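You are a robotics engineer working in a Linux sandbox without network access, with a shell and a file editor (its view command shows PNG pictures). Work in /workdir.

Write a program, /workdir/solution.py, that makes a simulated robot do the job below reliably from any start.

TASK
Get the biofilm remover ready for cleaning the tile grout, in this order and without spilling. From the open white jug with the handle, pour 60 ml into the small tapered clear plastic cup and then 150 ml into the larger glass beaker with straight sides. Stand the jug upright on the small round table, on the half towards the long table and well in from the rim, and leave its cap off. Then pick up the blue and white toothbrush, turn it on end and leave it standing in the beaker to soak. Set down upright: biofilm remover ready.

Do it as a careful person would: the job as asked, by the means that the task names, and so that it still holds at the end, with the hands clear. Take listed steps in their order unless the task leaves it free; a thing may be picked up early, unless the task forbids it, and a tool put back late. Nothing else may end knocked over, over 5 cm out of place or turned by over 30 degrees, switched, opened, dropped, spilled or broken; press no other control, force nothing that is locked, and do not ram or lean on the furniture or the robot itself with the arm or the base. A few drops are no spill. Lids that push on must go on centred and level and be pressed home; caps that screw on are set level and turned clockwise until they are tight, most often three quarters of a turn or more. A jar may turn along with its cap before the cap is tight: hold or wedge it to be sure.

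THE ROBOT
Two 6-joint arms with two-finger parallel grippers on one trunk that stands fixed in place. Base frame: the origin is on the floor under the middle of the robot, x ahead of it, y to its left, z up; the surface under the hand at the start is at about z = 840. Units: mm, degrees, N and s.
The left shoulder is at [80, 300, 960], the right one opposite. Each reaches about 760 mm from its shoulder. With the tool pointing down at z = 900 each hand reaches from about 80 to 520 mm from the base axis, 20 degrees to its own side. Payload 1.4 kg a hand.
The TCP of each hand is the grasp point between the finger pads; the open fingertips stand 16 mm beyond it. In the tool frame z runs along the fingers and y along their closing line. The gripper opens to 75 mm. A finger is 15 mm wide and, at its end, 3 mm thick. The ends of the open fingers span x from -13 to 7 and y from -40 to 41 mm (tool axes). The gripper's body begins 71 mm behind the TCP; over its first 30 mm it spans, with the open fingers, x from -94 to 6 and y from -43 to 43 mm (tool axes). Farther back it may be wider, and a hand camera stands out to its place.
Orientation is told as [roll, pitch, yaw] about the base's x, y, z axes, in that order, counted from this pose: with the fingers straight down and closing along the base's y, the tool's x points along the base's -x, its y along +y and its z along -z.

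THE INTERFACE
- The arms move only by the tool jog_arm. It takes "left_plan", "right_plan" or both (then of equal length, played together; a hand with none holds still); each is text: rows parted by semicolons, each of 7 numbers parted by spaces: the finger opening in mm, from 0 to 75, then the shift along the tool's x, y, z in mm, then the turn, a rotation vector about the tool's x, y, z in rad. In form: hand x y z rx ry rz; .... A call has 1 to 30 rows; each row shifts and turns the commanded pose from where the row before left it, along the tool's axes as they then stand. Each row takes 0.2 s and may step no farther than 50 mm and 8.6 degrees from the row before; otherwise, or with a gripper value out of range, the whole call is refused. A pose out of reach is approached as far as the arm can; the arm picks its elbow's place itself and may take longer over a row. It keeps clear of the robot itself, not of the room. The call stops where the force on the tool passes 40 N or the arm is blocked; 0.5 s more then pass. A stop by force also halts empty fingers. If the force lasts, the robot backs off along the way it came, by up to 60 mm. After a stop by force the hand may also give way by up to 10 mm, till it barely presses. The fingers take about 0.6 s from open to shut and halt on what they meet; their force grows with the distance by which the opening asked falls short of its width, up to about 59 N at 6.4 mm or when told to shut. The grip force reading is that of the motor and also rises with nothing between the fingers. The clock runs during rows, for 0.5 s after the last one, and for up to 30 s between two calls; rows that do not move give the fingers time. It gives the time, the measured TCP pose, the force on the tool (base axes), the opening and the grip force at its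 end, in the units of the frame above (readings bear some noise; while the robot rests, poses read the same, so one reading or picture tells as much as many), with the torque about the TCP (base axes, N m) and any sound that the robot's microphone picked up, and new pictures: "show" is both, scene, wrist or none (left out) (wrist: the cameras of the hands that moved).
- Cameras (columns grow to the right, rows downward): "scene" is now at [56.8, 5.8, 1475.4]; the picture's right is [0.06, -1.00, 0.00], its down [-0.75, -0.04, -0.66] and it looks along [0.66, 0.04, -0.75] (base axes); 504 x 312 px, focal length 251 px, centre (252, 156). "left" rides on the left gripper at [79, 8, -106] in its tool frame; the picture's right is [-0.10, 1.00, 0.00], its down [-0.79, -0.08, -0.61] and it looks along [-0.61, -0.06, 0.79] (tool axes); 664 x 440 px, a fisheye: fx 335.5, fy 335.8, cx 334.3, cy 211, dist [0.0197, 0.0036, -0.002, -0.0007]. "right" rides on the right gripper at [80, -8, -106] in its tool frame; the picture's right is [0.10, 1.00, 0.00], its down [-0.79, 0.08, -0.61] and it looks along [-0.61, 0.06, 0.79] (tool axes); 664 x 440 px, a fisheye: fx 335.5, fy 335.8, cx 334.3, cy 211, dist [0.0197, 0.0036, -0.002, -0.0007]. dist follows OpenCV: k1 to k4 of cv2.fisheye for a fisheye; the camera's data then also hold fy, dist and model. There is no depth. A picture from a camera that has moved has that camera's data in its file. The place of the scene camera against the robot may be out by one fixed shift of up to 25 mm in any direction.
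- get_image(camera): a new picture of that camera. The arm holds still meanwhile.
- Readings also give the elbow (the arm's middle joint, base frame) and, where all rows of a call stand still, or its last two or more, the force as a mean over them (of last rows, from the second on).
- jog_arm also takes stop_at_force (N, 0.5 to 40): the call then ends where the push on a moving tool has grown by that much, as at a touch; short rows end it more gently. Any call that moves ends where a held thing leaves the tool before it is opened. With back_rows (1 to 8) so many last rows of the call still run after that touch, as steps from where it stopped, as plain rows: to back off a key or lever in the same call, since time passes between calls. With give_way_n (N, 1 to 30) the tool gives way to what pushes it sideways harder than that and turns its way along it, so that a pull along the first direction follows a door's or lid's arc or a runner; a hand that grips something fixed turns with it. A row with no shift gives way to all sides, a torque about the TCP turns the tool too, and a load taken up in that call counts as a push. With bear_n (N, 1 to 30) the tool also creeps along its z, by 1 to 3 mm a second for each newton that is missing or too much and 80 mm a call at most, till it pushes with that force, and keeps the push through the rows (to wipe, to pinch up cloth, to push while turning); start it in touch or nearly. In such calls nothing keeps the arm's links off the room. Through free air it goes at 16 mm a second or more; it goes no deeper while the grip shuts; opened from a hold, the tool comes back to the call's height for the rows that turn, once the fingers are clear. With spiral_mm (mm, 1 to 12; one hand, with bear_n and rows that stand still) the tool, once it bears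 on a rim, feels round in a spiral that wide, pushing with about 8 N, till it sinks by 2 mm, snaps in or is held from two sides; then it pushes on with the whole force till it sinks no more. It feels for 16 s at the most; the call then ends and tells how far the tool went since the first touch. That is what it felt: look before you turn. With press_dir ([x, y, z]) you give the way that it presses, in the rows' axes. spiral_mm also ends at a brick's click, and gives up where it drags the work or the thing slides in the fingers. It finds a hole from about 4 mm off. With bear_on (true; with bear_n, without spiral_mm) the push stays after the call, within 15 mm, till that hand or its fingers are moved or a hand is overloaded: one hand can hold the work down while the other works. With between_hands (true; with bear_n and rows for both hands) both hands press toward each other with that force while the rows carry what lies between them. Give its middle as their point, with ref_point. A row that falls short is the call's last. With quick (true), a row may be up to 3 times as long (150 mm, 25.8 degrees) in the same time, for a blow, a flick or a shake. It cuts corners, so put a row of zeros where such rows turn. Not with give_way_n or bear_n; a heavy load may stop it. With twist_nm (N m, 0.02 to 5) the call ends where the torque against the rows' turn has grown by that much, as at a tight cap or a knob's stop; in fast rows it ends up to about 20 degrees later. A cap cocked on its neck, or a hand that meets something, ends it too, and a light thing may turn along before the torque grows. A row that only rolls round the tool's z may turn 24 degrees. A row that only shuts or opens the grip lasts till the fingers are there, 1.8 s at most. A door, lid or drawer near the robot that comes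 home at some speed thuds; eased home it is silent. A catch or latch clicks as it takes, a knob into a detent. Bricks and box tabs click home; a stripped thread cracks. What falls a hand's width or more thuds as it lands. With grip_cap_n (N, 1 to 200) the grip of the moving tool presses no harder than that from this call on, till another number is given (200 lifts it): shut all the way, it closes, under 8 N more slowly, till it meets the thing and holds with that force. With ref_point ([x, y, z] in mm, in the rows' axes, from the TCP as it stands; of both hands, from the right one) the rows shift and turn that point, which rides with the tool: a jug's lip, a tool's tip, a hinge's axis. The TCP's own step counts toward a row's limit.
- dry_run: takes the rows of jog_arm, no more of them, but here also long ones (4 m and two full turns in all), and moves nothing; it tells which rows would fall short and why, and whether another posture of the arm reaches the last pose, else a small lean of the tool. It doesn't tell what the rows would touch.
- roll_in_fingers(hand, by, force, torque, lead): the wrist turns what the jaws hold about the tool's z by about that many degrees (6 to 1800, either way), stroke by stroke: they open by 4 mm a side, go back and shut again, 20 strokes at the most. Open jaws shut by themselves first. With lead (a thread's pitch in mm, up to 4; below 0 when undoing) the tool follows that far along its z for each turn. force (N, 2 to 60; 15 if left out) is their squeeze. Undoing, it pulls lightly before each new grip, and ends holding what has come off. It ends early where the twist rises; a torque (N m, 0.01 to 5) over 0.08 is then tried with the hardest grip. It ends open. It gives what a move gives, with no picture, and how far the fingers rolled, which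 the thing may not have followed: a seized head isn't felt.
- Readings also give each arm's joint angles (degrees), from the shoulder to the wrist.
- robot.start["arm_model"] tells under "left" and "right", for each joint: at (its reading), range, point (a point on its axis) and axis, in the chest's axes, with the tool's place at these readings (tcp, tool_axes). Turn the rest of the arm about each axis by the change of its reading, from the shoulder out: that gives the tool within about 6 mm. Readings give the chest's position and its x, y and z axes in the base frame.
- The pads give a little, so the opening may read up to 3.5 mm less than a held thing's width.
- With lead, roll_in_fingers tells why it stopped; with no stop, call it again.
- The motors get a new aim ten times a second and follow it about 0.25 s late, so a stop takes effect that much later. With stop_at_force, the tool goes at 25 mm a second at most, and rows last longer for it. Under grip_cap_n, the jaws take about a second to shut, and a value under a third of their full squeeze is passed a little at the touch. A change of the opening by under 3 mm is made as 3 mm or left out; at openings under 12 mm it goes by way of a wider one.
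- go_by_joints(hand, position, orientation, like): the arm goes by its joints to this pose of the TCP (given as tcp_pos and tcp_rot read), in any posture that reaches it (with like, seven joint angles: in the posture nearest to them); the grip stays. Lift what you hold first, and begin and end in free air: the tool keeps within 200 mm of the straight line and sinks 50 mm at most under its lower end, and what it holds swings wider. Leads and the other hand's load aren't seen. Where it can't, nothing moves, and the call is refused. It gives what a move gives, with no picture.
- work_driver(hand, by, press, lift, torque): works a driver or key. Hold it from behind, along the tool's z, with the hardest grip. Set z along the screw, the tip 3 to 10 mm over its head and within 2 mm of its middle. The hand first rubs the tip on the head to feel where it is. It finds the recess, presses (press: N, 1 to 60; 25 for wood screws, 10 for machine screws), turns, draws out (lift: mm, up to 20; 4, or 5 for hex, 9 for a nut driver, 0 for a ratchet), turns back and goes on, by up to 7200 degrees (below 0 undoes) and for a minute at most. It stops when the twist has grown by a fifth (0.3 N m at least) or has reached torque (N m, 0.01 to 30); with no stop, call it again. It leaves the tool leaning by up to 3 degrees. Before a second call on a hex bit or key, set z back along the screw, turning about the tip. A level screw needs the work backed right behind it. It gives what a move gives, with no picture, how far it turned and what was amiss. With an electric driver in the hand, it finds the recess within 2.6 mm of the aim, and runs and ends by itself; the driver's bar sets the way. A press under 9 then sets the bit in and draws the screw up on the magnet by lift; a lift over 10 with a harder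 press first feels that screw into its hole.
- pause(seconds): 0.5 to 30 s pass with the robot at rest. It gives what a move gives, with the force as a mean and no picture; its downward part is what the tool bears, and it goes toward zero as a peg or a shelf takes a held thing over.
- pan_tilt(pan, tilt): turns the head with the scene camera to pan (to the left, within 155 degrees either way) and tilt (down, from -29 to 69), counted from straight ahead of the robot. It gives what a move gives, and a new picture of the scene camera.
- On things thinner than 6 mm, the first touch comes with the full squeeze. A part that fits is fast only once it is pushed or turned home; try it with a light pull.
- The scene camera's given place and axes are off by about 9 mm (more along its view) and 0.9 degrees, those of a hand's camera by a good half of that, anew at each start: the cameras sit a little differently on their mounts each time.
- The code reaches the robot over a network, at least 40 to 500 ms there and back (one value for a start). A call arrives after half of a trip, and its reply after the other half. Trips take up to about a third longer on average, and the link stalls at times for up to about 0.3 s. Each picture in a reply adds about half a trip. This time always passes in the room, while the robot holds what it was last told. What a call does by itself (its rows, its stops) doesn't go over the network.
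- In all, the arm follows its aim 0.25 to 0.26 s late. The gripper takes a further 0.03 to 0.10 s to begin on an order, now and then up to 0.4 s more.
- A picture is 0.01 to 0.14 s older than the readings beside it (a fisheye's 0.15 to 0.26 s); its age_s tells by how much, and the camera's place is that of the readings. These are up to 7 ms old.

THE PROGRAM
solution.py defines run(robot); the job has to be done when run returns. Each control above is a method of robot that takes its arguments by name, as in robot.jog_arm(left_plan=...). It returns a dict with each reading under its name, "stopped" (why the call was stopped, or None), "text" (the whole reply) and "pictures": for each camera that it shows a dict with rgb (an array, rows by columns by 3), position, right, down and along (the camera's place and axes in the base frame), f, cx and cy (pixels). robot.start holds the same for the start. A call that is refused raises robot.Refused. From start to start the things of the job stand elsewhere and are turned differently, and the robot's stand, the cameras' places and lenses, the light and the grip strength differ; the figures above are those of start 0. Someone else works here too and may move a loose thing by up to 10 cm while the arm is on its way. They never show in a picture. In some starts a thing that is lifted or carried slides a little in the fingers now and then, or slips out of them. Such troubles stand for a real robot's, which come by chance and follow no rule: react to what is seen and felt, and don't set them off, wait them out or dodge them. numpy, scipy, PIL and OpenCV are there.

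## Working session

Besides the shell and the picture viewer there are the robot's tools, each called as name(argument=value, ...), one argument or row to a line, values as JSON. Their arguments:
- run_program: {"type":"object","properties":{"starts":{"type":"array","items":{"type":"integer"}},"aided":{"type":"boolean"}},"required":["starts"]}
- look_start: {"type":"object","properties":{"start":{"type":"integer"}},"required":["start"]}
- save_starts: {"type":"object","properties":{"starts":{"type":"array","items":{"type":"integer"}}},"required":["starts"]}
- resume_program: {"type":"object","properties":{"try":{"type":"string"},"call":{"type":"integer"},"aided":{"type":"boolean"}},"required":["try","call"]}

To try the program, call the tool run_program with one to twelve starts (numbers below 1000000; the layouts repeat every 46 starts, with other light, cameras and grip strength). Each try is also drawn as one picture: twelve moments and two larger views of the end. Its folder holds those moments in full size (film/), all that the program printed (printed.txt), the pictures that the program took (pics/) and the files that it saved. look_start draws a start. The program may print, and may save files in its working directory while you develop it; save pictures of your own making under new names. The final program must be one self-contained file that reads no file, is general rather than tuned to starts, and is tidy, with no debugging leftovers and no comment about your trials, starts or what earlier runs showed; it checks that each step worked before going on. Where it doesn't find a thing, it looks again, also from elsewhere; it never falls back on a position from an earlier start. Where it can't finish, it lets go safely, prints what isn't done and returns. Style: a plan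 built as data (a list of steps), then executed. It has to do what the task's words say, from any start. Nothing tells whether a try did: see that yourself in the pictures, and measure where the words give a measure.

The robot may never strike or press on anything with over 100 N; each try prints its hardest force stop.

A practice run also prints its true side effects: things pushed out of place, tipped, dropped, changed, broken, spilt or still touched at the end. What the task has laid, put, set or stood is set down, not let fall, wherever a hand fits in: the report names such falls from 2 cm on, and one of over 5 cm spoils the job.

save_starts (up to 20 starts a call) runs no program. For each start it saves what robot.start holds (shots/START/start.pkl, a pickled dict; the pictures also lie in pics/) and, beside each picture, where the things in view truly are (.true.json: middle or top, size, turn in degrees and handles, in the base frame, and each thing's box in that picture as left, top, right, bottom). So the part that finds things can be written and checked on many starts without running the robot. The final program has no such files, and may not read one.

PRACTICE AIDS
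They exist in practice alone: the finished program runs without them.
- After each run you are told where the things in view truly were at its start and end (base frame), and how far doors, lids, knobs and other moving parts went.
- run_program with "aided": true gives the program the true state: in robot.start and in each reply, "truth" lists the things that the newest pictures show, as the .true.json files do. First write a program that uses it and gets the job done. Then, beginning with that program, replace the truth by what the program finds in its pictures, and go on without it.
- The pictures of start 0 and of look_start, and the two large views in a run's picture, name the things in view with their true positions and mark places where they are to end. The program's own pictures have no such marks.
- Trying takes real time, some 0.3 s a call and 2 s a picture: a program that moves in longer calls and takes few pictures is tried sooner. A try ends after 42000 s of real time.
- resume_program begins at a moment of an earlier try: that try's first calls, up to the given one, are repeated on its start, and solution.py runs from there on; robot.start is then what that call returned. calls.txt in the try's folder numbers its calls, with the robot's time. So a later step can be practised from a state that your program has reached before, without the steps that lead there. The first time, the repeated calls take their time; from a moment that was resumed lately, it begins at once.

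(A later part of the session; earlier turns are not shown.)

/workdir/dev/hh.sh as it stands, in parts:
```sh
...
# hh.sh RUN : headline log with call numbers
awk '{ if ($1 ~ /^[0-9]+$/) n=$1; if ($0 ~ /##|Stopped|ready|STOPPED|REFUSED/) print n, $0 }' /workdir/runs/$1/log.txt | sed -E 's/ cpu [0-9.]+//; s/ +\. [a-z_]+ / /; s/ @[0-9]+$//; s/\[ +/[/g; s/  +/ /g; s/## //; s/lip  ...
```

```bash
cd /workdir; sed -n 1,420p src/g_job.py
```

```text
# ---------------------------------------------------------------- the job

class Dose:
    """A pour that is timed by the gauge. Pictures tell no time, so the robot's clock is reckoned on between moves."""
    ALLOWANCE = 1.03  # The stream weakens before the jug is tipped back, so the aim is a little high.

    def __init__(self, job, pour, gauge, amount):
        self.job, self.pour, self.gauge, self.amount, self.before = job, pour, gauge, amount, job.poured[pour.name]
        self.trip = self.epoch = 0.0
        job.right.wait(0.5)
        self.set_clock()
        gauge.zero([job.left.picture(0.0) for _ in range(3)], self.before, 1.25 * amount + 20)
        job.right.wait(0.5)
        self.trip = max(0.04, (job.right.time - 0.5 - self.now()) / 5.5)
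        self.set_clock()
        self.flow = Flow(pour.onset + job.late - self.before / pour.ml_a_degree, pour.ml_a_degree, self.before,
                         self.now(), job.stance(pour.side).tilt)

    def set_clock(self):
        self.epoch = self.job.right.time + self.trip / 2 - time.process_time()

    def now(self):
        return self.epoch + time.process_time()

    def sleep(self, seconds):
        time.sleep(max(seconds, 0.0))
        self.epoch += max(seconds, 0.0)

    def onset(self):
        return self.flow.likely(self.flow.onset) + self.before / self.pour.ml_a_degree

    def tip(self, tilt):
        """Tips the jug. A lip that stays high tells that the hand rests on something, so the pour goes on higher up."""
        goal = self.pour.at(tilt)
        self.job.bring(goal)
        self.set_clock()
        stance = self.job.stance(self.pour.side)
        self.flow.tipped(self.job.right.time, stance.tilt)
        if stance.lip[2] > goal.lip[2] + 14:
            self.pour.lip = self.pour.lip + 10 * UP

    def read(self, after):
        self.sleep(after)
        asked, view = self.now(), self.job.left.picture(0.0)
        self.epoch += 1.5 * self.trip
        self.flow.weigh(asked + self.trip / 2 - view.age, self.gauge.volumes, self.gauge.read(view))
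        self.job.poured[self.pour.name] = self.flow.likely(self.flow.poured)

    def run(self):
        """Tips the jug until it runs well, watches the level rise and tips it back in time."""
        flow, trip, amount, looks = self.flow, self.trip, self.ALLOWANCE * self.amount, 2
        for _ in range(50):
            poured, stream = flow.forecast(self.now() + trip / 2 + 0.35)
            short, wait = amount - poured, max(0.0, 0.3 - 1.5 * trip if looks else 0.45 - trip)
            if short < max(stream * (wait + 1.5 * trip + 0.2), 0.02 * amount):
                self.sleep(min(short / max(stream, 1.0), 2.0))
                break
            wanted = np.clip(short / (1.6 + 2 * trip), 6.0, 6.0 + amount / 7.5)
            tilt = min(flow.tilt_for(wanted, self.now() + 1.0), flow.tilt + 4, self.pour.onset + 16)
            if looks > (stream > 5) and tilt > flow.tilt + 0.9 and short > stream * (1.6 + 3 * trip):
                self.tip(tilt)
                looks = 0
            else:
                self.read(wait)
                looks += 1
        self.tip(flow.tilt - 10)
        for after in (0.8, 0.3, 0.3):
            self.read(after)


class Job:
    """The steps of the job, and what is known of the table and the things on it."""

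    def __init__(self, robot):
        self.robot = robot
        self.left, self.right = Arm(robot, 'left'), Arm(robot, 'right')
        self.table, self.places = None, {}
        self.load, self.last_seen, self.side, self.brush_grip = None, None, 90.0, None
        self.poured, self.late = {'cup': 0.0, 'beaker': 0.0}, 0.0

    # ------------------------------------------------------------ moving about and looking

    def posts(self, *without):
        posts = [post for name, pose in self.places.items() if name not in without for post in posts_of(name, pose)]
        if self.table is not None:
            posts += [(*place(self.table, [LONG_TABLE_EDGE + 230, y, 0])[:2], 160, 175) for y in range(500, 1200, 100)]
        return posts

    def right_cloud(self, pose):
        """Points on the right arm and on what it holds, with its tool at a pose."""
        clouds = [arm_cloud('right', pose)]
        if self.load:
            clouds.append(place(compose(pose, invert(self.load.grip)), JUG_CLOUD))
        if self.brush_grip is not None:
            clouds.append(place(compose(pose, invert(self.brush_grip)), BRUSH_CLOUD))
        return np.vstack(clouds)

    def in_the_way(self, arm):
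        return self.left.cloud() if arm is self.right else self.right_cloud(self.right.pose)

    def travel(self, arm, goal):
        goal = within_reach(arm.hand, arm.as_read(goal), 4.0)
        for _ in range(3):
            if not arm.steer(plan_travel(arm, goal, self.posts(), self.in_the_way(arm))):
                raise Trouble('the %s arm met something on its way' % arm.hand)
            if all(gap(arm.read, goal) < [40, 10]):
                return
            arm.jump(within_reach(arm.hand, arm.read, 10.0))
        raise Trouble('the %s arm does not get where it should' % arm.hand)

    def look(self, arm):
        """A view from a hand, set right by the planks and the known things, whose places it brings up to date."""
        arm.correct(blend(arm.pose, shifted(arm.read, arm.offset * [1, 1, 0]), 0.5))
        view = arm.picture()
        flat, value = register(view, self.table, self.places)
        arm.learn(view)
        if flat and value > 0.6:
            for name in [name for name in self.places if name != 'pail' and in_sight(view, name, self.places) > 0.6]:
                pose, value = nudge(view, THINGS[name], self.places[name], 6.0)
                if value > THINGS[name].sure and np.linalg.norm(pose[0] - self.places[name][0]) < 18:
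                    self.places[name] = blend(self.places[name], pose, 0.6)
        if arm is self.right:
            self.shift_map(-arm.offset * [1, 1, 0], view)
        return view

    def shift_map(self, by, view):
        """Keeps the places in the terms of the right arm, which does the work."""
        self.table, view.pose = shifted(self.table, by), shifted(view.pose, by)
        self.places = {name: shifted(pose, by) for name, pose in self.places.items()}
        for arm in (self.left, self.right):
            arm.offset = arm.offset + by

    def look_at(self, arm, target, azimuth, distance, slope):
        arm.opening = WIDE_OPEN
        self.travel(arm, plan_look(arm, target, azimuth, distance, slope, self.posts(), self.in_the_way(arm)))
        return self.look(arm)

    def find(self, name, views, radius=None):
        """Searches pictures for a thing, all over the small table or so far round its last place."""
        thing, old = THINGS[name], self.places.get(name)
        spots = place(self.table, block(*[(-half, half) for half in OVAL + 20], (0, 0), thing.step)[::2])
        taken = [(x, y, 0.85 * r + 0.7 * thing.posts[0][1], 1) for x, y, r, high in self.posts(name) if high > 30]
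        spots = spots[(inside(self.table, spots) > -20) & ~within(spots + UP / 2, taken)]
        headings = [0] if thing.round else np.arange(0, 360, 12)
        if radius:
            spots = np.vstack([spots[np.linalg.norm(spots - old[0], axis=1) < radius], old[0]])
            headings = [0] if thing.round else heading_of(old) + np.arange(-48, 49, 12)
        pose = search(views, thing, spots, headings, thing.step)[0]
        value = max(likeness(view, thing, pose[0][None], pose[1][None], 1.0, True)[0] for view in views)
        if radius:
            near, near_value = nudge(views[-1], thing, old, 5.0)
            if near_value > max(thing.sure, value * (0.8 if isinstance(thing, Vessel) else 1.0)):
                pose, value = near, near_value
        if value > thing.sure:
            self.places[name] = pose
        return value > thing.sure

    def see(self, name, azimuth, distance, slope):
        """Finds a thing again with the right hand's camera; from other sides, then from afar, if need be."""
        target = self.places[name][0] + THINGS[name].posts[0][2] / 2.5 * UP
        for aside, farther, radius in ((0, 0, 125), (-30, 70, 160), (25, 70, None)):
            if self.find(name, [self.look_at(self.right, target, azimuth + aside, distance + farther, slope)], radius):
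                return
        self.survey()

    def survey(self):
        """Finds the small table and the things on it. A vessel found before keeps its place unless it is seen to be gone."""
        for arm in (self.left, self.right):
            arm.opening = WIDE_OPEN
            if self.table is None:
                arm.follow([shifted(arm.pose, [-50, 0, 130])])
            self.travel(arm, PARK[arm.hand])
        for pan, tilt in ((-12, 42), (-24, 47), (2, 36)):
            scene = View(self.robot.pan_tilt(pan=pan, tilt=tilt)['pictures']['scene'])
            table, value = find_table(scene)
            if value > 0.7:
                break
        else:
            raise Trouble('the small table was not found')
        self.places = {name: compose(compose(table, invert(self.table)), self.places[name])
                       for name in ('cup', 'beaker') if name in self.places}
        self.table, kept, views = table, list(self.places), []
        for name in ('pail', 'jug', 'brush', 'cap'):
            self.find(name, [scene])
        for arm, x, y, azimuth in SURVEY:
            arm = getattr(self, arm)
            views.append(self.look_at(arm, place(self.table, [x, y, 40]), azimuth, 370, 36))
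            if len(views) > 1:
                self.travel(arm, PARK[arm.hand])
                scene.pose = match_level(scene, self.places)[0]
                for name in kept:
                    able = [view for view in views if name in self.places and in_sight(view, name, self.places) > 0.6]
                    if able and all(self.misses(view, name, 0.13) for view in able):
                        del self.places[name]
                missing = [name for name in THINGS if name not in self.places and not self.find(name, views + [scene])]
                if set(missing) <= {'cap'}:
                    return
        raise Trouble('the %s was not found' % missing[0])

    def close_look(self, point):
        """Sets the right arm's pose right against a point of the jug before it; False if the jug is not there."""
        arm, known = self.right, self.places['jug']
        seen, value = locate([arm.picture()], THINGS['jug'], known, np.array(point), 12.0, (2.0, 2.0, 1.5))
        miss = place(seen, point) - place(known, point)
        if value < 0.4 or np.linalg.norm(miss) > 45 or abs(miss @ arm.pose[1][:, 1]) > 24:
            return False
        arm.correct(compose(compose(known, invert(seen)), arm.pose))
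        return True

    # ------------------------------------------------------------ the jug

    def choose_grips(self):
        """The grips on the jug from which both vessels are poured into well, and all of them; the best first."""
        costs = []
        for grip in BODY_GRIPS:
            plans = [plan_pours(Site(self.places, self.right, grip), name, self.places[name][0]) for name in ('cup', 'beaker')]
            costs.append(sum(weight * (plan[0][0] if plan else 1000) for weight, plan in zip((1, 0.5), plans))
                         - 1.2 * grip[0][0] + 0.3 * grip[0][2])
        ranked = [BODY_GRIPS[k] for k in np.argsort(costs)]
        return ranked[:sum(cost < min(costs) + 8 for cost in costs)], ranked

    def see_jug(self):
        jug = self.places['jug']
        self.see('jug', radial(jug[0]) + np.clip(wrap(heading_of(jug) - radial(jug[0])), -30, 30), 310, 29)

    def twist_jug(self, grip, way):
        """Takes the standing jug by its neck and turns it on the table."""
        arm, pose = self.right, compose(self.places['jug'], grip)
        arm.opening = NECK_OPENING
        self.travel(arm, backed(pose, 50))
        arm.settle(backed(pose, 50))
        if not self.close_look(NECK):
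            return
        arm.shift([pose])
        arm.settle(pose)
        arm.grip(0, grip_cap_n=200)
        if 25 < arm.width < 42:
            held = compose(invert(self.places['jug']), arm.pose)
            arm.follow([shifted(compose(jug, held), -3 * UP) for jug in way[1:]], 12)
            self.places['jug'] = flat_on_table(compose(arm.pose, invert(held)))
            arm.follow([arm.pose])
        arm.grip(NECK_OPENING + 6)
        arm.follow([backed(arm.pose, 50)], 15)

    def grasp_jug(self, grip):
        arm, (far, near, goal) = self.right, approach(self.places['jug'], grip)
        self.travel(arm, far)
        for pose in (far, near):
            arm.shift([pose])
            arm.settle(pose)
            if not self.close_look([-63.5, 0, 115]):
                return False
        arm.settle(near, 1.5)
        arm.shift([goal])
        arm.grip(0, grip_cap_n=200)
        self.load = Load(arm, grip)
        if not (56 < arm.width < 66 and self.see_load() and self.load.grip[0][0] > grip[0][0] - 9):
            self.leave_jug()
        return self.load is not None

    def see_load(self, view=None):
        """Looks how the jug sits in the hand; False if it cannot be told or has slid too far."""
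        load, view, jug = self.load, view or self.right.picture(0.2, fingers=False), THINGS['jug']
        seen, value = locate([view], jug, load.pose, load.grip[0], (7, 3, 8), (1.5, 4, 0.5))
        if value < 0.85 * load.clear:
            wider = locate([view], jug, load.pose, load.grip[0], (14, 4, 20), (2, 10, 0.5))
            seen, value = max((seen, value), wider, key=lambda one: one[1])
        if value < 0.45:
            return False
        load.grip, load.clear = compose(invert(seen), self.right.pose), value
        return load.grip[0][0] > -36 and load.grip[0][2] < 152

    def leave_jug(self):
        arm = self.right
        arm.grip(WIDE_OPEN)
        back = -unit(arm.pose[1][:, 2] * [1, 1, 0])
        start, self.load = shifted(arm.pose, arm.command[0] - arm.read[0]), None
        arm.follow([shifted(start, 80 * back + 4 * UP), shifted(start, 105 * back + 30 * UP)], 15)

    def take_jug(self):
        if self.load:
            return
        grips = None
        for _ in range(9):
            self.see_jug()
            good, ranked = grips = grips or self.choose_grips()
            jug, posts = self.places['jug'], self.posts('jug')
            handy = [grip for grip in good if can_take(jug, grip, posts)]
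            stroke = None if handy else plan_twist(jug, good[0], posts, self.table)
            handy += [grip for grip in ranked if can_take(jug, grip, posts, 3.0)]
            if stroke:
                self.twist_jug(*stroke)
            elif not handy:
                raise Trouble('the jug is out of reach')
            elif self.grasp_jug(handy[0]):
                self.carry([upright(shifted(self.places.pop('jug'), 38 * UP), 90)])
                return
        raise Trouble('the jug could not be picked up')

    def carry(self, way, wary=True):
        for stance in way:
            self.bring(stance)
            if not self.see_load() and wary:
                raise Trouble('the jug does not sit well in the hand')

    def bring(self, stance):
        self.last_seen = self.load.pose
        if not self.load.move(stance.pose()):
            raise Trouble('the jug met something on its way')

    def site(self):
        return Site(self.places, self.right, self.load.grip)

    def stance(self, side):
        """The held jug's stance, taken as tipping to a side."""
        lip, rot = place(self.load.pose, lip_on_jug(side)), self.load.pose[1]
        axis = rot @ towards(side + 90)
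        return Stance(lip, wrap(bearing(axis) - 90 - side), side, math.degrees(math.acos(min(1.0, rot[2, 2]))))

    def straighten(self, stance):
        """Draws the tilted jug back from a vessel and brings it upright."""
        site, ahead, goals = self.site(), radial(stance.lip), [beside(stance)]
        for back in (130, 180, 80, 230):
            for swing in (0, -12, 12):
                lip = ARM_BASE['right'] + rz(swing) @ (stance.lip - back * towards(ahead) - ARM_BASE['right'])
                goals.append(Stance(lip, 0.5 * (stance.heading + ahead), stance.side, 0.0))
        for goal in goals:
            way = site.carry(stance, goal)
            if way:
                return self.carry(way, False)
        raise Trouble('there is no way back from the pour')

    def way_to(self, site, stance):
        """Stances that take the jug to a tilted one, upright for as long as there is room."""
        start = self.stance(stance.side)
        legs = [site.carry(start, beside(stance)), site.carry(beside(stance), stance)]
        if all(legs):
            return legs[0][:-1] + [max(legs[0][-1], legs[1][0], key=lambda s: s.lip[2])] + legs[1][1:]
        return site.carry(start, stance)

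    def misses(self, view, name, least):
        """Whether a picture that should show a vessel in its place does not."""
        glimpse = Glimpse(view, THINGS[name], self.places[name])
        return (glimpse.share > 0.4 and in_sight(view, name, self.places) > 0.6
                and nudge(view, glimpse, self.places[name], 5.0)[1] < least)

    def find_vessels(self, names):
        """Looks from higher up, and from two sides, for vessels that have left their places; gives those it finds."""
        target = self.places[names[0]][0] + 30 * UP
        views = [self.look_at(self.left, target, azimuth, 340, 38) for azimuth in (-25, -55)]
        return [name for name in names if self.find(name, views, 125) or self.find(name, views)]

    def watch(self, name, poses, side=None, nearest=200):
        """A view into a vessel from the left hand, which is set right by it and leaves the right one room for its poses."""
        arm, vessel, other = self.left, THINGS[name], 'cup' if name == 'beaker' else 'beaker'
        busy = np.vstack([self.right_cloud(pose) for pose in poses + [self.right.pose]])
        ordered = np.vstack([arm_cloud('right', (self.load.order if self.load else self.right.as_read)(pose)) for pose in poses])
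        for least, other_least in ((0.25, 0.13 if self.load else -1.0), (0.22, -1.0), (0.18, -1.0), (0.18, -1.0)):
            post = posts_of(name, self.places[name])[0]
            self.travel(arm, plan_watch(arm, post, busy, ordered, self.posts(), side, nearest))
            arm.wait(0.6)
            view = self.look(arm)
            known = self.places[name]
            missed = [one for one, bar in ((name, least), (other, other_least)) if self.misses(view, one, bar)]
            if missed:
                if name not in self.find_vessels(missed) and name in missed:
                    raise Trouble('the %s was not found again' % name)
            elif Glimpse(view, vessel, known).share > 0.9 and lookup(view.open, view.project(known[0])) > 0.5:
                seen = locate([view], vessel, known, vessel.height / 2 * UP, 3.0, 0.5)[0]
                view.pose = compose(compose(known, invert(seen)), view.pose)
                arm.correct(compose(view.pose, invert(arm.mount)))
                return view
        raise Trouble('the left hand does not get to see into the ' + name)

    def prepare(self, name):
        """Plans a pour and the way to it, and sets the left hand to watch it."""
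        for _ in range(3):
            site, known = self.site(), dict(self.places)
            plans = ((pour, self.way_to(site, pour.poised())) for _, pour in plan_pours(site, name, known[name][0])[:20])
            pour, way = next((plan for plan in plans if plan[1]), (None, None))
            if pour is None:
                raise Trouble('there is no way to pour into the ' + name)
            view = self.watch(name, [compose(stance.pose(), site.grip) for stance in pour.stances() + way])
            if max(np.linalg.norm(self.places[one][0] - known[one][0]) for one in ('cup', 'beaker')) < 12:
                site, spot = self.site(), pour.spot + self.places[name][0] - known[name][0]
                return Pour(site, name, spot, pour.heading, pour.side), way, Gauge(view, THINGS[name], self.places[name])
        raise Trouble('the %s does not stay in its place' % name)

    def aim_lip(self, pour, gauge, way):
        """Brings the jug's lip over a vessel in stages, each set right by sight; False if the vessel has left its place."""
        self.carry(way[:-1])
        last = pour.at(pour.onset + self.late - 10)
        for stance, doubt in ((way[-1], 12.0), (pour.poised(), 6.0), (last, 5.0)):
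            for times in (1.0, 1.5):
                self.bring(stance)
                own, watch = self.right.picture(0.2, fingers=False), self.left.picture(0.0)
                if not self.see_load(own):
                    raise Trouble('the jug does not sit well in the hand')
                if gauge.is_gone(watch):
                    return False
                if self.sight_lip(pour, own, watch, times * doubt) or stance is last:
                    break
            else:
                raise Trouble('the jug is not seen over the ' + pour.name)
        return True

    def sight_lip(self, pour, own, watch, doubt):
        """Corrects the jug's pose by where both hands' cameras see it against the vessel; False if neither does."""
        arm, vessel, known, sightings = self.right, THINGS[pour.name], self.places[pour.name], []
        jug, lip, middle = self.load.pose, lip_on_jug(pour.side), 0.7 * vessel.height * UP
        for spread, lean, along in ((doubt, 2.0, 10.0), (2 * doubt, 3.5, 30.0)):
            seen, value = locate([watch], THINGS['jug'], jug, lip, spread, lean)
            if value > 0.38:
                sightings.append((place(seen, lip) - place(jug, lip), place(jug, lip) - watch.pose[0], 2.0, along))
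                break
        rot = blend(jug, seen, 0.6 * (value > 0.38))[1]
        own.cover('right', arm.width)
        own.blind(own.project(place(jug, JUG_BODY)))
```

```bash
cd /workdir; cat dev/gd.py dev/t_amounts.py dev/t_seq.py dev/t_prep.py dev/log1.py; ls runs | sed 's/_.*//' | sort | uniq -c | tail -15
```

```text
exec(open('/workdir/dev/rec.py').read())
def doses(d):
    """(name, gauge, zero views, [(rec, view)]) for each dose of a run"""
    R=REC(d); out=[]; zs=[]
    for r in R:
        if 'pic' not in r: continue
        if r['stack'][-2]=='__init__':
            if len(zs)==3: zs=[]
            zs.append(RV(d,r['n'],R)[0])
            if len(zs)==3: out.append(dict(run=d,zero=zs,reads=[],places=r['places']))
        elif 'dose' in r: out[-1]['reads'].append((r,RV(d,r['n'],R)[0])); out[-1]['name']=r['dose']['name']
    for o in out:
        if 'name' in o:
            o['pose']=o['places'][o['name']]; o['vessel']=THINGS[o['name']]
    return [o for o in out if 'name' in o]
def vcrop(o,v,size=200,marks=False,gain=1.0):
    ves=o['vessel']; c=v.project(place(o['pose'],[0,0,ves.height*.55])); h=int(np.linalg.norm(v.project(place(o['pose'],[0,0,ves.height]))-v.project(o['pose'][0]))*.85)
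    im=np.clip(v.rgb[:,:,::-1]*gain,0,255).astype(np.uint8); sc=size/(2*h)
    M=np.array([[-sc,0,size*.4+sc*c[0]],[0,-sc,size/2+sc*c[1]]]); im=cv2.warpAffine(im,M,(int(size*.8),size),flags=cv2.INTER_CUBIC)
    if marks:
        for ml in ((30,60,90) if o['name']=='cup' else (50,100,150,200)):
            z=np.interp(ml,ves.volume(np.arange(90.)),np.arange(90.))
            for p in v.project(place(o['pose'],ring(ves.inner(z),z,count=24))): cv2.circle(im,tuple((M@np.r_[p,1]).round().astype(int)),1,(0,255,255) if ml in(60,150) else (255,255,0),-1)
    return im
def old_doses(d):
    R=REC(d); out=[]
    for name in ('cup','beaker'):
        L=[r for r in R if 'pic' in r and r['pic'].endswith('left.png') and r.get('tag') and r['tag'][0]==name and r['tag'][1] not in(42,'after')]
        if len(L)<4: continue
        v0,r=RV(d,L[0]['n'],R); pose,sc=locate(v0,THINGS[name],r['places'][name],np.array([0,0,40.]),10,1.5)
        if sc>.25: out.append(dict(run=d,name=name,zero=[v0],pose=pose,vessel=THINGS[name],reads=[(r,RV(d,r['n'],R)[0]) for r in L[1:]]))
    return out
def all_doses():
    p='/tmp/doses.pkl'
    runs=[os.path.basename(x) for x in sorted(glob.glob('/workdir/runs/0*')) if os.path.basename(x)[:3]=='024' or os.path.basename(x)[:3]>='026']
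    for d in runs:
        for o in (old_doses(d) if d<'025' else doses(d)): yield o
exec(open('/workdir/dev/gd.py').read())
import sys
rows={'cup':[],'beaker':[]}
for d in sorted(glob.glob(f'/workdir/runs/{sys.argv[1]}_start*')):
    d=os.path.basename(d)
    for o in doses(d):
        r,v=o['reads'][-1]; ves=o['vessel']
        pose,sc=locate([o['zero'][0]],ves,o['pose'],np.array([0,0,40.]),5,1.0); o['pose']=pose
        im=vcrop(o,v,330,True); cv2.putText(im,'%s %.0f'%(d.split('start')[1],r['dose']['poured']),(3,16),0,.55,(255,255,255),2); rows[o['name']].append(im)
for n,L in rows.items():
    while len(L)%6: L.append(L[0]*0)
    cv2.imwrite(f'/workdir/dev/g_{n}.png',np.vstack([np.hstack(L[k:k+6]) for k in range(0,len(L),6)]))
exec(open('/workdir/dev/gd.py').read())
import sys
def wide(o,v,size=250,gain=1.3):
    c=v.project(place(o['pose'],[0,0,55])); h=int(np.linalg.norm(v.project(place(o['pose'],[0,0,100]))-v.project(o['pose'][0]))*.95)
    im=np.clip(v.rgb[:,:,::-1]*gain,0,255).astype(np.uint8); sc=size/(2*h)
    M=np.array([[-sc,0,size*.4+sc*c[0]],[0,-sc,size/2+sc*c[1]]]); return cv2.warpAffine(im,M,(int(size*.8),size),flags=cv2.INTER_CUBIC)
d,name=sys.argv[1:3]; o=[o for o in doses(d) if o['name']==name][0]; L=[]
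reads=o['reads'][int(sys.argv[3]) if len(sys.argv)>3 else 0:][:12]
for r,v in reads:
    im=wide(o,v,400); cv2.putText(im,'%.1f %.0f t%.1f'%(r['dose']['tilts'][-1][1],r['dose']['poured'],r['dose']['when']%100),(3,16),0,.55,(255,255,255),2); L.append(im)
while len(L)%6: L.append(L[0]*0)
cv2.imwrite('/workdir/dev/g.png',np.vstack([np.hstack(L[k:k+6]) for k in range(0,len(L),6)]))
print(len(o['reads']))
exec(open('/workdir/dev/rec.py').read()); exec(open('/workdir/src/g_job.py').read())
def stub(r):
    j=Job.__new__(Job); j.places,j.table,j.brush_grip,j.side=dict(r['places']),r['table'],r['brush_grip'],90.
    for h in('left','right'):
        a=Arm.__new__(Arm); a.hand=h; a.read=a.command=readpose(r,h); a.offset,a.twist=r['fix'][h]; setattr(j,h,a)
    j.load=Load(j.right,r['grip']) if r['grip'] is not None else None
    return j
if __name__=='__main__':
  for d in sorted(sum([glob.glob('/workdir/runs/'+a) for a in sys.argv[1:]],[])):
    R=pickle.load(open(d+'/rec.pkl','rb')); plans=[l for l in open(d+'/log.txt') if 'PLAN' in l or 'WATCH' in l]; seen=-9
    for i,r in enumerate(R):
        if r.get('call')=='pause' and 'watch' in r['stack'] and r.get('grip') is not None and r['n']>seen+12:
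            seen=r['n']; j=stub(r); name=[x for x in R[i:] if x.get('tag')][3]['tag'][0] if 0 else None
            name=next((x['tag'][0] for x in R[i+2:] if x.get('tag')),'cup')
            site=j.site(); t=time.time(); ps=plan_pours(site,name,j.places[name][0])
            pour,way=next((p for p in ((pour,j.way_to(site,pour.poised())) for _,pour in ps[:20]) if p[1]),(None,None))
            if pour is None: print(d[18:],r['n'],name,'NO POUR',len(ps)); continue
            poses=[compose(s.pose(),site.grip) for s in pour.stances()+way]
            busy=np.vstack([j.right_cloud(p) for p in poses+[j.right.pose]]); ordered=np.vstack([arm_cloud('right',j.load.order(p)) for p in poses])
            out=''
            for o in (np.zeros((1,3)),ordered):
                try:
                    w=plan_watch(j.left,posts_of(name,j.places[name])[0],busy,o,j.posts(),None,200); e=place(w,CAMERA_ON_TOOL['left'])-j.places[name][0]
                    out+=' | az %.0f dist %.0f high %.0f gap %.0f'%(bearing(e),np.hypot(*e[:2]),e[2],cKDTree(ordered).query(arm_cloud('left',j.left.as_read(w)))[0].min())
                except Trouble as e: out+=' | NO WATCH'
            print(d[18:],r['n'],name,'side',pour.side,'head %.0f z %.0f short %.0f spare %.0f'%(pour.heading,pour.lip[2]-TABLE,np.linalg.norm(pour.spot-j.places[name][0]),min(map(site.spare,pour.stances()[1:]))),out,'%.0fs'%(time.time()-t),flush=True)
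# logging of perception against the truth (where aided)
_J=[]; _i4=Job.__init__
def _init4(s,robot): _i4(s,robot); _J.append(s)
Job.__init__=_init4
def _name(t): return ([k for k,v in THINGS.items() if v is t]+['held brush'])[0]
def _err(name,pose):
    try: t=true_pose(_J[0].robot,name)
    except Exception: return ''
    return 'err %s %s'%((pose[0]-t[0])[:2],'' if THINGS[name].round else '%.0f'%wrap(heading_of(pose)-heading_of(t)))
def _wrap(name,say,owner=None):
    f=getattr(owner,name) if owner else globals()[name]
    def g(*a,**k):
        t=time.process_time(); r=f(*a,**k)
        try: print('      .',name,say(r,*a,**k),'cpu %.1f'%(time.process_time()-t))
        except Exception as e: print('      .',name,'log failed',repr(e))
        return r
    setattr(owner,name,g) if owner else globals().__setitem__(name,g)
_wrap('find_table',lambda r,v:'%s %.0f %.2f'%(r[0][0],heading_of(r[0]),r[1]))
_vi=View.__init__
def _vi2(s,p): _vi(s,p); s.reported=s.pose
View.__init__=_vi2
_wrap('register',lambda r,v,t,d:'%.2f %.2f turn %s shift %s'%(*r,turn_of(v.pose[1]@v.reported[1].T),v.pose[0]-v.reported[0]))
_wrap('misses',lambda r,s,v,n,l:'%s %s'%(n,'## MISSED' if r else False),Job)
_wrap('nudge',lambda r,v,t,p,d:'glimpse %.2f'%r[1] if isinstance(t,Glimpse) else '%s %.2f moved %s %s'%(_name(t),r[1],(r[0][0]-p[0])[:2],_err(_name(t),r[0])))
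_wrap('search',lambda r,v,t,*a:'%s %.2f %s'%(_name(t),r[1],_err(_name(t),r[0])))
_wrap('locate',lambda r,v,t,p,*a:'%s %.2f moved %s turn %s'%(_name(t),r[1],place(r[0],a[0])-place(p,a[0]),'' if t.round else turn_of(r[0][1]@p[1].T)))
_wrap('fuse',lambda r,s,d:'%s from %s'%(r,[x[0] for x in s]))
_wrap('find',lambda r,s,n,*a:'%s %s %s'%(n,r,_err(n,s.places[n]) if r else ''),Job)
_wrap('close_look',lambda r,s,*a:'%s offset %s'%(r,s.right.offset),Job)
_wrap('brush_stands',lambda r,s:r,Job)
def _lip(r,s,pour,*a):
    if not s.robot.truth: return '## LIP %s'%r
    t=true_jug(s.robot,s.load.pose[1]); b=s.load.pose; l=lip_on_jug(pour.side); v=true_pose(s.robot,pour.name)[0]
    return '## LIP %s true lip-vessel %s believed-true %s tilt %.1f true %.1f turn err %s'%(pour.name,place(t,l)-v,place(b,l)-s.places[pour.name][0]-place(t,l)+v,s.stance(pour.side).tilt,math.degrees(math.acos(t[1][2,2])),turn_of(b[1]@t[1].T))
_wrap('sight_lip',_lip,Job)
_wrap('prepare',lambda r,s,n:'## PLAN %s side %d heading %.0f lip z %.0f onset %.1f grip %s'%(n,r[0].side,r[0].heading,r[0].lip[2]-TABLE,r[0].onset,s.load.grip[0]),Job)
_att=Job.attempt
def _att2(s,step,args): print('##',step.__name__,args); return _att(s,step,args)
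Job.attempt=_att2
_ti=Trouble.__init__
def _ti2(s,*a): _ti(s,*a); print('## TROUBLE',*a)
Trouble.__init__=_ti2
def _di(s,*a): print('## DROPPED')
Dropped.__init__=_di
_wrap('see_load',lambda r,s,*a:'%s grip %s pivot %s'%(r,s.load.grip[0],turn_of(s.load.grip[1]@aim(0,0).T)),Job)
def _gone(r,s,v): return '%s %.3f'%(r,np.percentile((s.redness(v,s.foot)-s.stood).mean(0),75))+' ## GONE'*bool(r)
_wrap('is_gone',_gone,Gauge)
def _watch(r,s,name,busy,*a):
    e=compose(s.left.pose,(CAMERA_ON_TOOL['left'],np.eye(3)))[0]-s.places[name][0]; s.tag=(name,'watch'); s.gauges=getattr(s,'gauges',[])+[r]
    return '## WATCH %s az %.0f dist %.0f high %.0f'%(name,bearing(e),np.hypot(*e[:2]),e[2])
_wrap('watch',_watch,Job)
def _read(r,s,after):
    f=s.flow; vol,fit=s.gauge.volumes,s.gauge.last; s.job.tag=(s.pour.name,f.tilt)
    _REC[-1].update(dose=dict(name=s.pour.name,when=f.time,tilts=list(f.tilts),trip=s.trip,poured=s.job.poured[s.pour.name],onset=s.pour.onset,m=s.pour.ml_a_degree,side=s.pour.side,vol=vol,fit=fit))
    return '## READ t %.2f tilt %.1f best %.0f (%.2f) poured %.1f [%.0f %.0f] stream %.1f onset %.1f k %.2f'%(f.time,f.tilt,vol[fit.argmax()],fit.max(),f.likely(f.poured),f.likely(f.poured,.1),f.likely(f.poured,.9),f.likely(f.stream(f.tilt,f.poured)),f.likely(f.onset),1000*f.likely(f.freeness))
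_gr=Gauge.read
def _gr2(s,*a): s.last=_gr(s,*a); return s.last
Gauge.read=_gr2
_wrap('read',_read,Dose)
def _tip(r,s,tilt):
    j=s.job; out='## TIP %.1f got %.1f trip %.2f'%(tilt,s.flow.tilt,s.trip)
    if j.robot.truth:
        t=true_jug(j.robot,j.load.pose[1]); d=place(t,lip_on_jug(s.pour.side))-true_pose(j.robot,s.pour.name)[0]
        out+=' true %.1f lip ahead/aside/z %s'%(math.degrees(math.acos(t[1][2,2])),d@rz(s.pour.heading+s.pour.side))
    return out
_wrap('tip',_tip,Dose)
      1 019
      3 020
      6 021
      6 022
      1 023
     12 024
      6 025
      6 026
      5 027
     12 028
      8 029
     12 030
     12 031
     12 032
     12 033
```

```bash
cd /workdir; sed -n 420,560p src/g_job.py; for s in 244 200 204 212; do echo == $s; grep -E '## (READ|TIP|WATCH|PLAN)' runs/033_start$s/log.txt | sed -E 's/.*## //; s/ cpu.*//' | awk '/PLAN beaker|WATCH beaker/{exit} {print}'; done
```

```text
        own.blind(own.project(place(jug, JUG_BODY)))
        seen, value = locate([own], vessel, known, middle, doubt, 1.0)
        if value > 0.25 and Glimpse(own, vessel, seen).share > 0.3:
            sightings.append((place(known, middle) - place(seen, middle), place(known, middle) - own.pose[0], 3.5, 20.0))
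        arm.correct(compose((place(jug, lip) + fuse(sightings, doubt) - rot @ lip, rot), self.load.grip))
        return bool(sightings)

    def dose(self, pour, gauge, amount):
        """Pours into a vessel, and tops up if that leaves it short."""
        dose = Dose(self, pour, gauge, amount)
        for _ in range(3):
            dose.run()
            if self.poured[pour.name] > 0.93 * amount:
                break
        self.late = 0.7 * (dose.onset() - pour.onset)

    def pour(self, name, amount):
        for _ in range(3):
            if self.poured[name] > 0.85 * amount:
                return
            self.take_jug()
            pour, way, gauge = self.prepare(name)
            self.side = pour.side
            if self.aim_lip(pour, gauge, way):
                self.dose(pour, gauge, amount)
            self.carry([pour.poised()], False)
            self.straighten(pour.poised())
        if self.poured[name] < 0.85 * amount:
            raise Trouble('too little has run into the ' + name)

    def stand_jug(self):
        barred = []
        for _ in range(5):
            self.take_jug()
            self.travel(self.left, PARK['left'])
            site = self.site()
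            spots = zip(range(12), plan_stand(site.grip, self.posts(), self.table, self.places['brush'], barred))
            plans = ((jug, site.carry(self.stance(90), upright(jug, 90))) for _, jug in spots)
            jug, way = next((plan for plan in plans if plan[1]), (None, None))
            if jug is None:
                raise Trouble('there is no place to stand the jug')
            self.carry(way, False)
            if not self.lower_jug(jug) and len(barred) < 2:
                barred.append(jug[0])
                continue
            self.release_jug(jug)
            self.see_jug()
            foot = self.places['jug'][0]
            if place(invert(self.table), foot)[0] > -45 and inside(self.table, foot) > 75:
                return
        raise Trouble('the jug does not stand where it should')

    def lower_jug(self, jug):
        """Lowers the jug onto the table; False if it comes to rest on something else."""
        for high in (30, 12, -8):
            self.last_seen = self.load.pose
            self.load.move(shifted(jug, high * UP))
        return self.load.pose[0][2] < TABLE + 35

    def release_jug(self, jug):
        """Lets the table take the jug's weight, and lets go."""
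        for high, borne in ((-3, 0.5), (0, 0.0)):
            self.load.move(shifted(jug, high * UP), borne)
        self.right.jump(self.right.read)
        self.places['jug'] = flat_on_table(self.load.pose)
        self.leave_jug()

    # ------------------------------------------------------------ the toothbrush

    def held_brush(self):
        return compose(self.right.pose, invert(self.brush_grip))

    def aim_at_brush(self, point, most):
        """Sets the toothbrush's place right by a look from just above a point of it; False if that is off by too much.

        The camera looks along the toothbrush, so the picture tells little about how far away it is.
        """
        known, view = place(self.places['brush'], point), self.right.picture()
        if not self.find('brush', [view], 40):
            return False
        seen = self.places['brush']
        miss = fuse([(place(seen, point) - known, known - view.pose[0], 2.0, 22.0)], 12.0)
        self.places['brush'] = on_table(known + miss - seen[1] @ point), seen[1]
        return np.linalg.norm(miss) < most

    def grasp_brush(self, grip, most):
        arm = self.right
        arm.opening = BRUSH_OPENING
        above = shifted(compose(self.places['brush'], grip), 45 * UP)
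        self.travel(arm, above)
        arm.settle(above)
        if not self.aim_at_brush(grip[0] * [1, 0, 0], most):
            return False
        pose = compose(self.places['brush'], grip)
        arm.shift([shifted(pose, 12 * UP)])
        arm.settle(shifted(pose, 12 * UP))
        arm.shift([shifted(pose, -14 * UP)], 6)
        arm.grip(0, grip_cap_n=25)
        held = compose(invert(self.places['brush']), arm.pose)
        self.brush_grip = (np.array([held[0][0], grip[0][1], grip[0][2]]), grip[1])
        away = 12 * unit((pose[0] - self.places['beaker'][0]) * [1, 1, 0])
        arm.follow([shifted(pose, 10 * UP + away / 2), shifted(pose, BRUSH_HOVER * UP + away)], 12)
        if 7 < arm.width < 22:
            del self.places['brush']
            return True
        self.brush_grip = None
        arm.grip(BRUSH_OPENING)
        return False

    def carry_brush(self, goal):
        """Takes the toothbrush along a clear way; where there is none, the left hand makes room."""
        def plan():
            return plan_brush_way(self.right.pose, goal, self.brush_grip, self.posts(), self.left.cloud(), self.table)

        way = plan()
        if way is None:
            self.travel(self.left, PARK['left'])
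            way = plan()
        if way is None or not self.right.follow(way):
            raise Trouble('the toothbrush has no clear way')

    def lay_brush(self):
        """Lays the toothbrush where it can be taken with an upending grip."""
        spot = plan_relay(self.held_brush(), self.brush_grip, self.posts(), self.table)
        self.carry_brush(shifted(compose(spot, self.brush_grip), BRUSH_HOVER * UP))
        self.lower_brush()

    def lower_brush(self):
        """Sets the toothbrush down under where it is."""
        arm, brush = self.right, self.held_brush()
        pose = shifted(arm.pose, (TABLE + 5 - place(brush, BRUSH_CLOUD)[:, 2].min()) * UP)
        arm.follow([shifted(pose, -8 * UP)], 8)
        self.places['brush'], self.brush_grip = flat_on_table(brush), None
        arm.grip(BRUSH_OPENING)
        arm.follow([shifted(pose, 50 * UP)], 12)

    def take_brush(self):
        if self.brush_grip is not None:
            return
        for most in range(24, 60, 6):
            self.see('brush', radial(self.places['brush'][0]), 260, 48)
== 244
WATCH cup az 120 dist 334 high 122
PLAN cup side 65 heading 5 lip z 102 onset 67.2 grip [-13.6  -0.2 124.3]
TIP 61.4 got 61.8 trip 0.21
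READ t 108.54 tilt 61.8 best 0 (1.13) poured 0.0 [0 0] stream 0.0 onset 67.1 k 1.14
TIP 65.8 got 65.9 trip 0.21
READ t 109.92 tilt 65.9 best 0 (1.14) poured 0.0 [0 0] stream 0.0 onset 67.6 k 1.13
TIP 69.4 got 69.6 trip 0.21
READ t 111.22 tilt 69.6 best 88 (1.35) poured 4.7 [1 15] stream 15.5 onset 65.5 k 1.18
READ t 111.64 tilt 69.6 best 7 (0.69) poured 7.5 [4 12] stream 10.1 onset 66.1 k 1.10
TIP 70.5 got 70.4 trip 0.21
READ t 112.84 tilt 70.4 best 25 (0.49) poured 23.9 [18 27] stream 14.6 onset 65.8 k 1.11
READ t 113.24 tilt 70.4 best 28 (0.85) poured 28.9 [26 32] stream 13.0 onset 65.7 k 1.11
READ t 113.61 tilt 70.4 best 31 (0.81) poured 32.4 [29 35] stream 11.5 onset 65.8 k 1.10
READ t 113.98 tilt 70.4 best 31 (0.82) poured 34.4 [31 39] stream 10.1 onset 65.9 k 1.10
READ t 114.36 tilt 70.4 best 31 (0.62) poured 35.4 [32 40] stream 8.8 onset 66.1 k 1.09
READ t 114.74 tilt 70.4 best 35 (0.76) poured 37.1 [34 40] stream 7.9 onset 66.2 k 1.09
READ t 115.16 tilt 70.4 best 35 (0.92) poured 39.5 [36 43] stream 7.3 onset 66.2 k 1.10
READ t 115.54 tilt 70.4 best 37 (1.10) poured 42.1 [38 46] stream 6.8 onset 66.2 k 1.10
READ t 115.92 tilt 70.4 best 37 (0.98) poured 44.2 [40 49] stream 6.3 onset 66.2 k 1.10
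READ t 116.29 tilt 70.4 best 37 (0.86) poured 45.8 [41 51] stream 5.9 onset 66.3 k 1.12
READ t 116.68 tilt 70.4 best 39 (1.00) poured 46.3 [41 52] stream 5.4 onset 66.4 k 1.12
READ t 117.07 tilt 70.4 best 37 (0.79) poured 45.5 [40 53] stream 4.8 onset 66.5 k 1.15
READ t 117.44 tilt 70.4 best 35 (0.73) poured 43.3 [39 51] stream 4.3 onset 66.7 k 1.18
READ t 117.85 tilt 70.4 best 37 (0.95) poured 43.6 [39 52] stream 4.0 onset 66.8 k 1.18
READ t 118.22 tilt 70.4 best 39 (1.01) poured 43.7 [40 53] stream 3.7 onset 66.8 k 1.18
READ t 118.60 tilt 70.4 best 35 (0.81) poured 42.7 [39 52] stream 3.5 onset 66.9 k 1.18
TIP 71.4 got 71.2 trip 0.21
READ t 117.83 tilt 71.2 best 37 (0.73) poured 39.9 [37 45] stream 6.9 onset 67.1 k 1.15
READ t 118.23 tilt 71.2 best 58 (1.02) poured 42.3 [39 56] stream 6.5 onset 67.0 k 1.11
READ t 118.62 tilt 71.2 best 41 (0.93) poured 43.4 [41 57] stream 5.9 onset 67.1 k 1.08
READ t 119.01 tilt 71.2 best 66 (1.22) poured 57.7 [44 65] stream 6.0 onset 66.8 k 1.09
TIP 61.2 got 61.0 trip 0.21
READ t 120.50 tilt 61.0 best 41 (1.10) poured 50.5 [45 68] stream 0.0 onset 66.9 k 1.08
READ t 121.26 tilt 61.0 best 41 (1.05) poured 48.8 [44 68] stream 0.0 onset 66.9 k 1.06
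READ t 121.97 tilt 61.0 best 41 (1.13) poured 48.2 [44 69] stream 0.0 onset 67.0 k 1.06
TIP 65.0 got 64.6 trip 0.21
READ t 122.93 tilt 64.6 best 41 (1.02) poured 47.1 [43 68] stream 0.0 onset 67.1 k 1.06
TIP 68.6 got 68.8 trip 0.21
READ t 124.34 tilt 68.8 best 40 (0.99) poured 45.2 [42 51] stream 0.0 onset 67.2 k 1.06
TIP 71.8 got 72.1 trip 0.21
READ t 125.75 tilt 72.1 best 82 (1.20) poured 68.6 [45 77] stream 10.1 onset 66.7 k 1.09
TIP 62.1 got 62.1 trip 0.21
READ t 127.59 tilt 62.1 best 90 (1.17) poured 83.0 [74 88] stream 0.0 onset 66.4 k 1.11
READ t 128.37 tilt 62.1 best 93 (1.20) poured 84.2 [78 89] stream 0.0 onset 66.4 k 1.11
READ t 129.02 tilt 62.1 best 92 (1.15) poured 85.9 [79 91] stream 0.0 onset 66.3 k 1.12
== 200
WATCH cup az 124 dist 264 high 134
PLAN cup side 75 heading 9 lip z 94 onset 71.0 grip [-12.8   2.7 112.1]
TIP 66.1 got 65.5 trip 0.25
READ t 136.36 tilt 65.5 best 0 (1.16) poured 0.0 [0 0] stream 0.0 onset 70.9 k 1.14
TIP 69.5 got 69.5 trip 0.25
READ t 137.84 tilt 69.5 best 0 (1.17) poured 0.0 [0 0] stream 0.0 onset 71.4 k 1.13
TIP 73.2 got 73.4 trip 0.25
READ t 139.24 tilt 73.4 best 4 (0.86) poured 2.9 [1 7] stream 10.5 onset 70.0 k 1.12
READ t 139.70 tilt 73.4 best 3 (0.82) poured 3.9 [2 9] stream 5.1 onset 70.9 k 1.07
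TIP 75.1 got 75.4 trip 0.25
READ t 140.85 tilt 75.4 best 20 (0.85) poured 18.1 [12 23] stream 17.7 onset 70.5 k 1.11
READ t 141.31 tilt 75.4 best 71 (0.71) poured 26.6 [22 31] stream 16.1 onset 70.4 k 1.12
READ t 141.76 tilt 75.4 best 72 (0.72) poured 31.9 [28 36] stream 13.7 onset 70.4 k 1.11
READ t 142.22 tilt 75.4 best 71 (0.66) poured 38.6 [34 50] stream 12.4 onset 70.3 k 1.12
READ t 142.66 tilt 75.4 best 71 (0.67) poured 60.9 [40 79] stream 13.9 onset 69.8 k 1.18
TIP 65.4 got 65.6 trip 0.25
READ t 144.15 tilt 65.6 best 71 (0.64) poured 72.7 [59 81] stream 0.0 onset 69.6 k 1.20
READ t 144.98 tilt 65.6 best 71 (0.66) poured 71.9 [69 75] stream 0.0 onset 69.6 k 1.18
READ t 145.75 tilt 65.6 best 71 (0.65) poured 71.4 [69 74] stream 0.0 onset 69.5 k 1.15
== 204
WATCH cup az 119 dist 297 high 134
PLAN cup side 65 heading 3 lip z 102 onset 67.2 grip [-17.6  -1.2 120.2]
TIP 63.1 got 62.8 trip 0.28
READ t 88.76 tilt 62.8 best 0 (1.30) poured 0.0 [0 0] stream 0.0 onset 67.2 k 1.14
TIP 66.8 got 67.0 trip 0.28
READ t 90.15 tilt 67.0 best 0 (1.31) poured 0.0 [0 0] stream 0.0 onset 68.0 k 1.12
TIP 70.1 got 70.3 trip 0.28
READ t 91.55 tilt 70.3 best 28 (1.19) poured 20.4 [5 30] stream 32.2 onset 64.5 k 1.28
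TIP 60.3 got 60.7 trip 0.28
READ t 94.11 tilt 60.7 best 65 (1.20) poured 67.0 [35 83] stream 0.0 onset 64.1 k 1.34
READ t 94.97 tilt 60.7 best 25 (0.99) poured 66.7 [28 81] stream 0.0 onset 64.1 k 1.32
READ t 95.81 tilt 60.7 best 67 (1.24) poured 67.5 [28 80] stream 0.0 onset 64.0 k 1.33
== 212
WATCH cup az 125 dist 362 high 218
PLAN cup side 90 heading -21 lip z 94 onset 76.3 grip [-20.2   3.3 113.4]
TIP 70.9 got 72.0 trip 0.44
READ t 132.67 tilt 72.0 best 0 (1.14) poured 0.0 [0 0] stream 0.0 onset 76.3 k 1.14
TIP 76.0 got 75.1 trip 0.44
READ t 134.38 tilt 75.1 best 95 (1.12) poured 1.7 [0 5] stream 5.5 onset 72.7 k 1.20
TIP 76.7 got 77.5 trip 0.44
READ t 136.09 tilt 77.5 best 95 (1.44) poured 31.6 [8 52] stream 27.5 onset 71.7 k 1.42
TIP 67.5 got 67.9 trip 0.44
READ t 138.58 tilt 67.9 best 68 (1.11) poured 69.5 [60 81] stream 0.0 onset 71.2 k 1.46
READ t 139.75 tilt 67.9 best 68 (1.15) poured 69.2 [64 76] stream 0.0 onset 71.2 k 1.43
READ t 140.77 tilt 67.9 best 67 (1.11) poured 68.8 [64 74] stream 0.0 onset 71.2 k 1.43
```

```bash
cd /workdir; python3 dev/t_amounts.py 033
```

```text
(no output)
```

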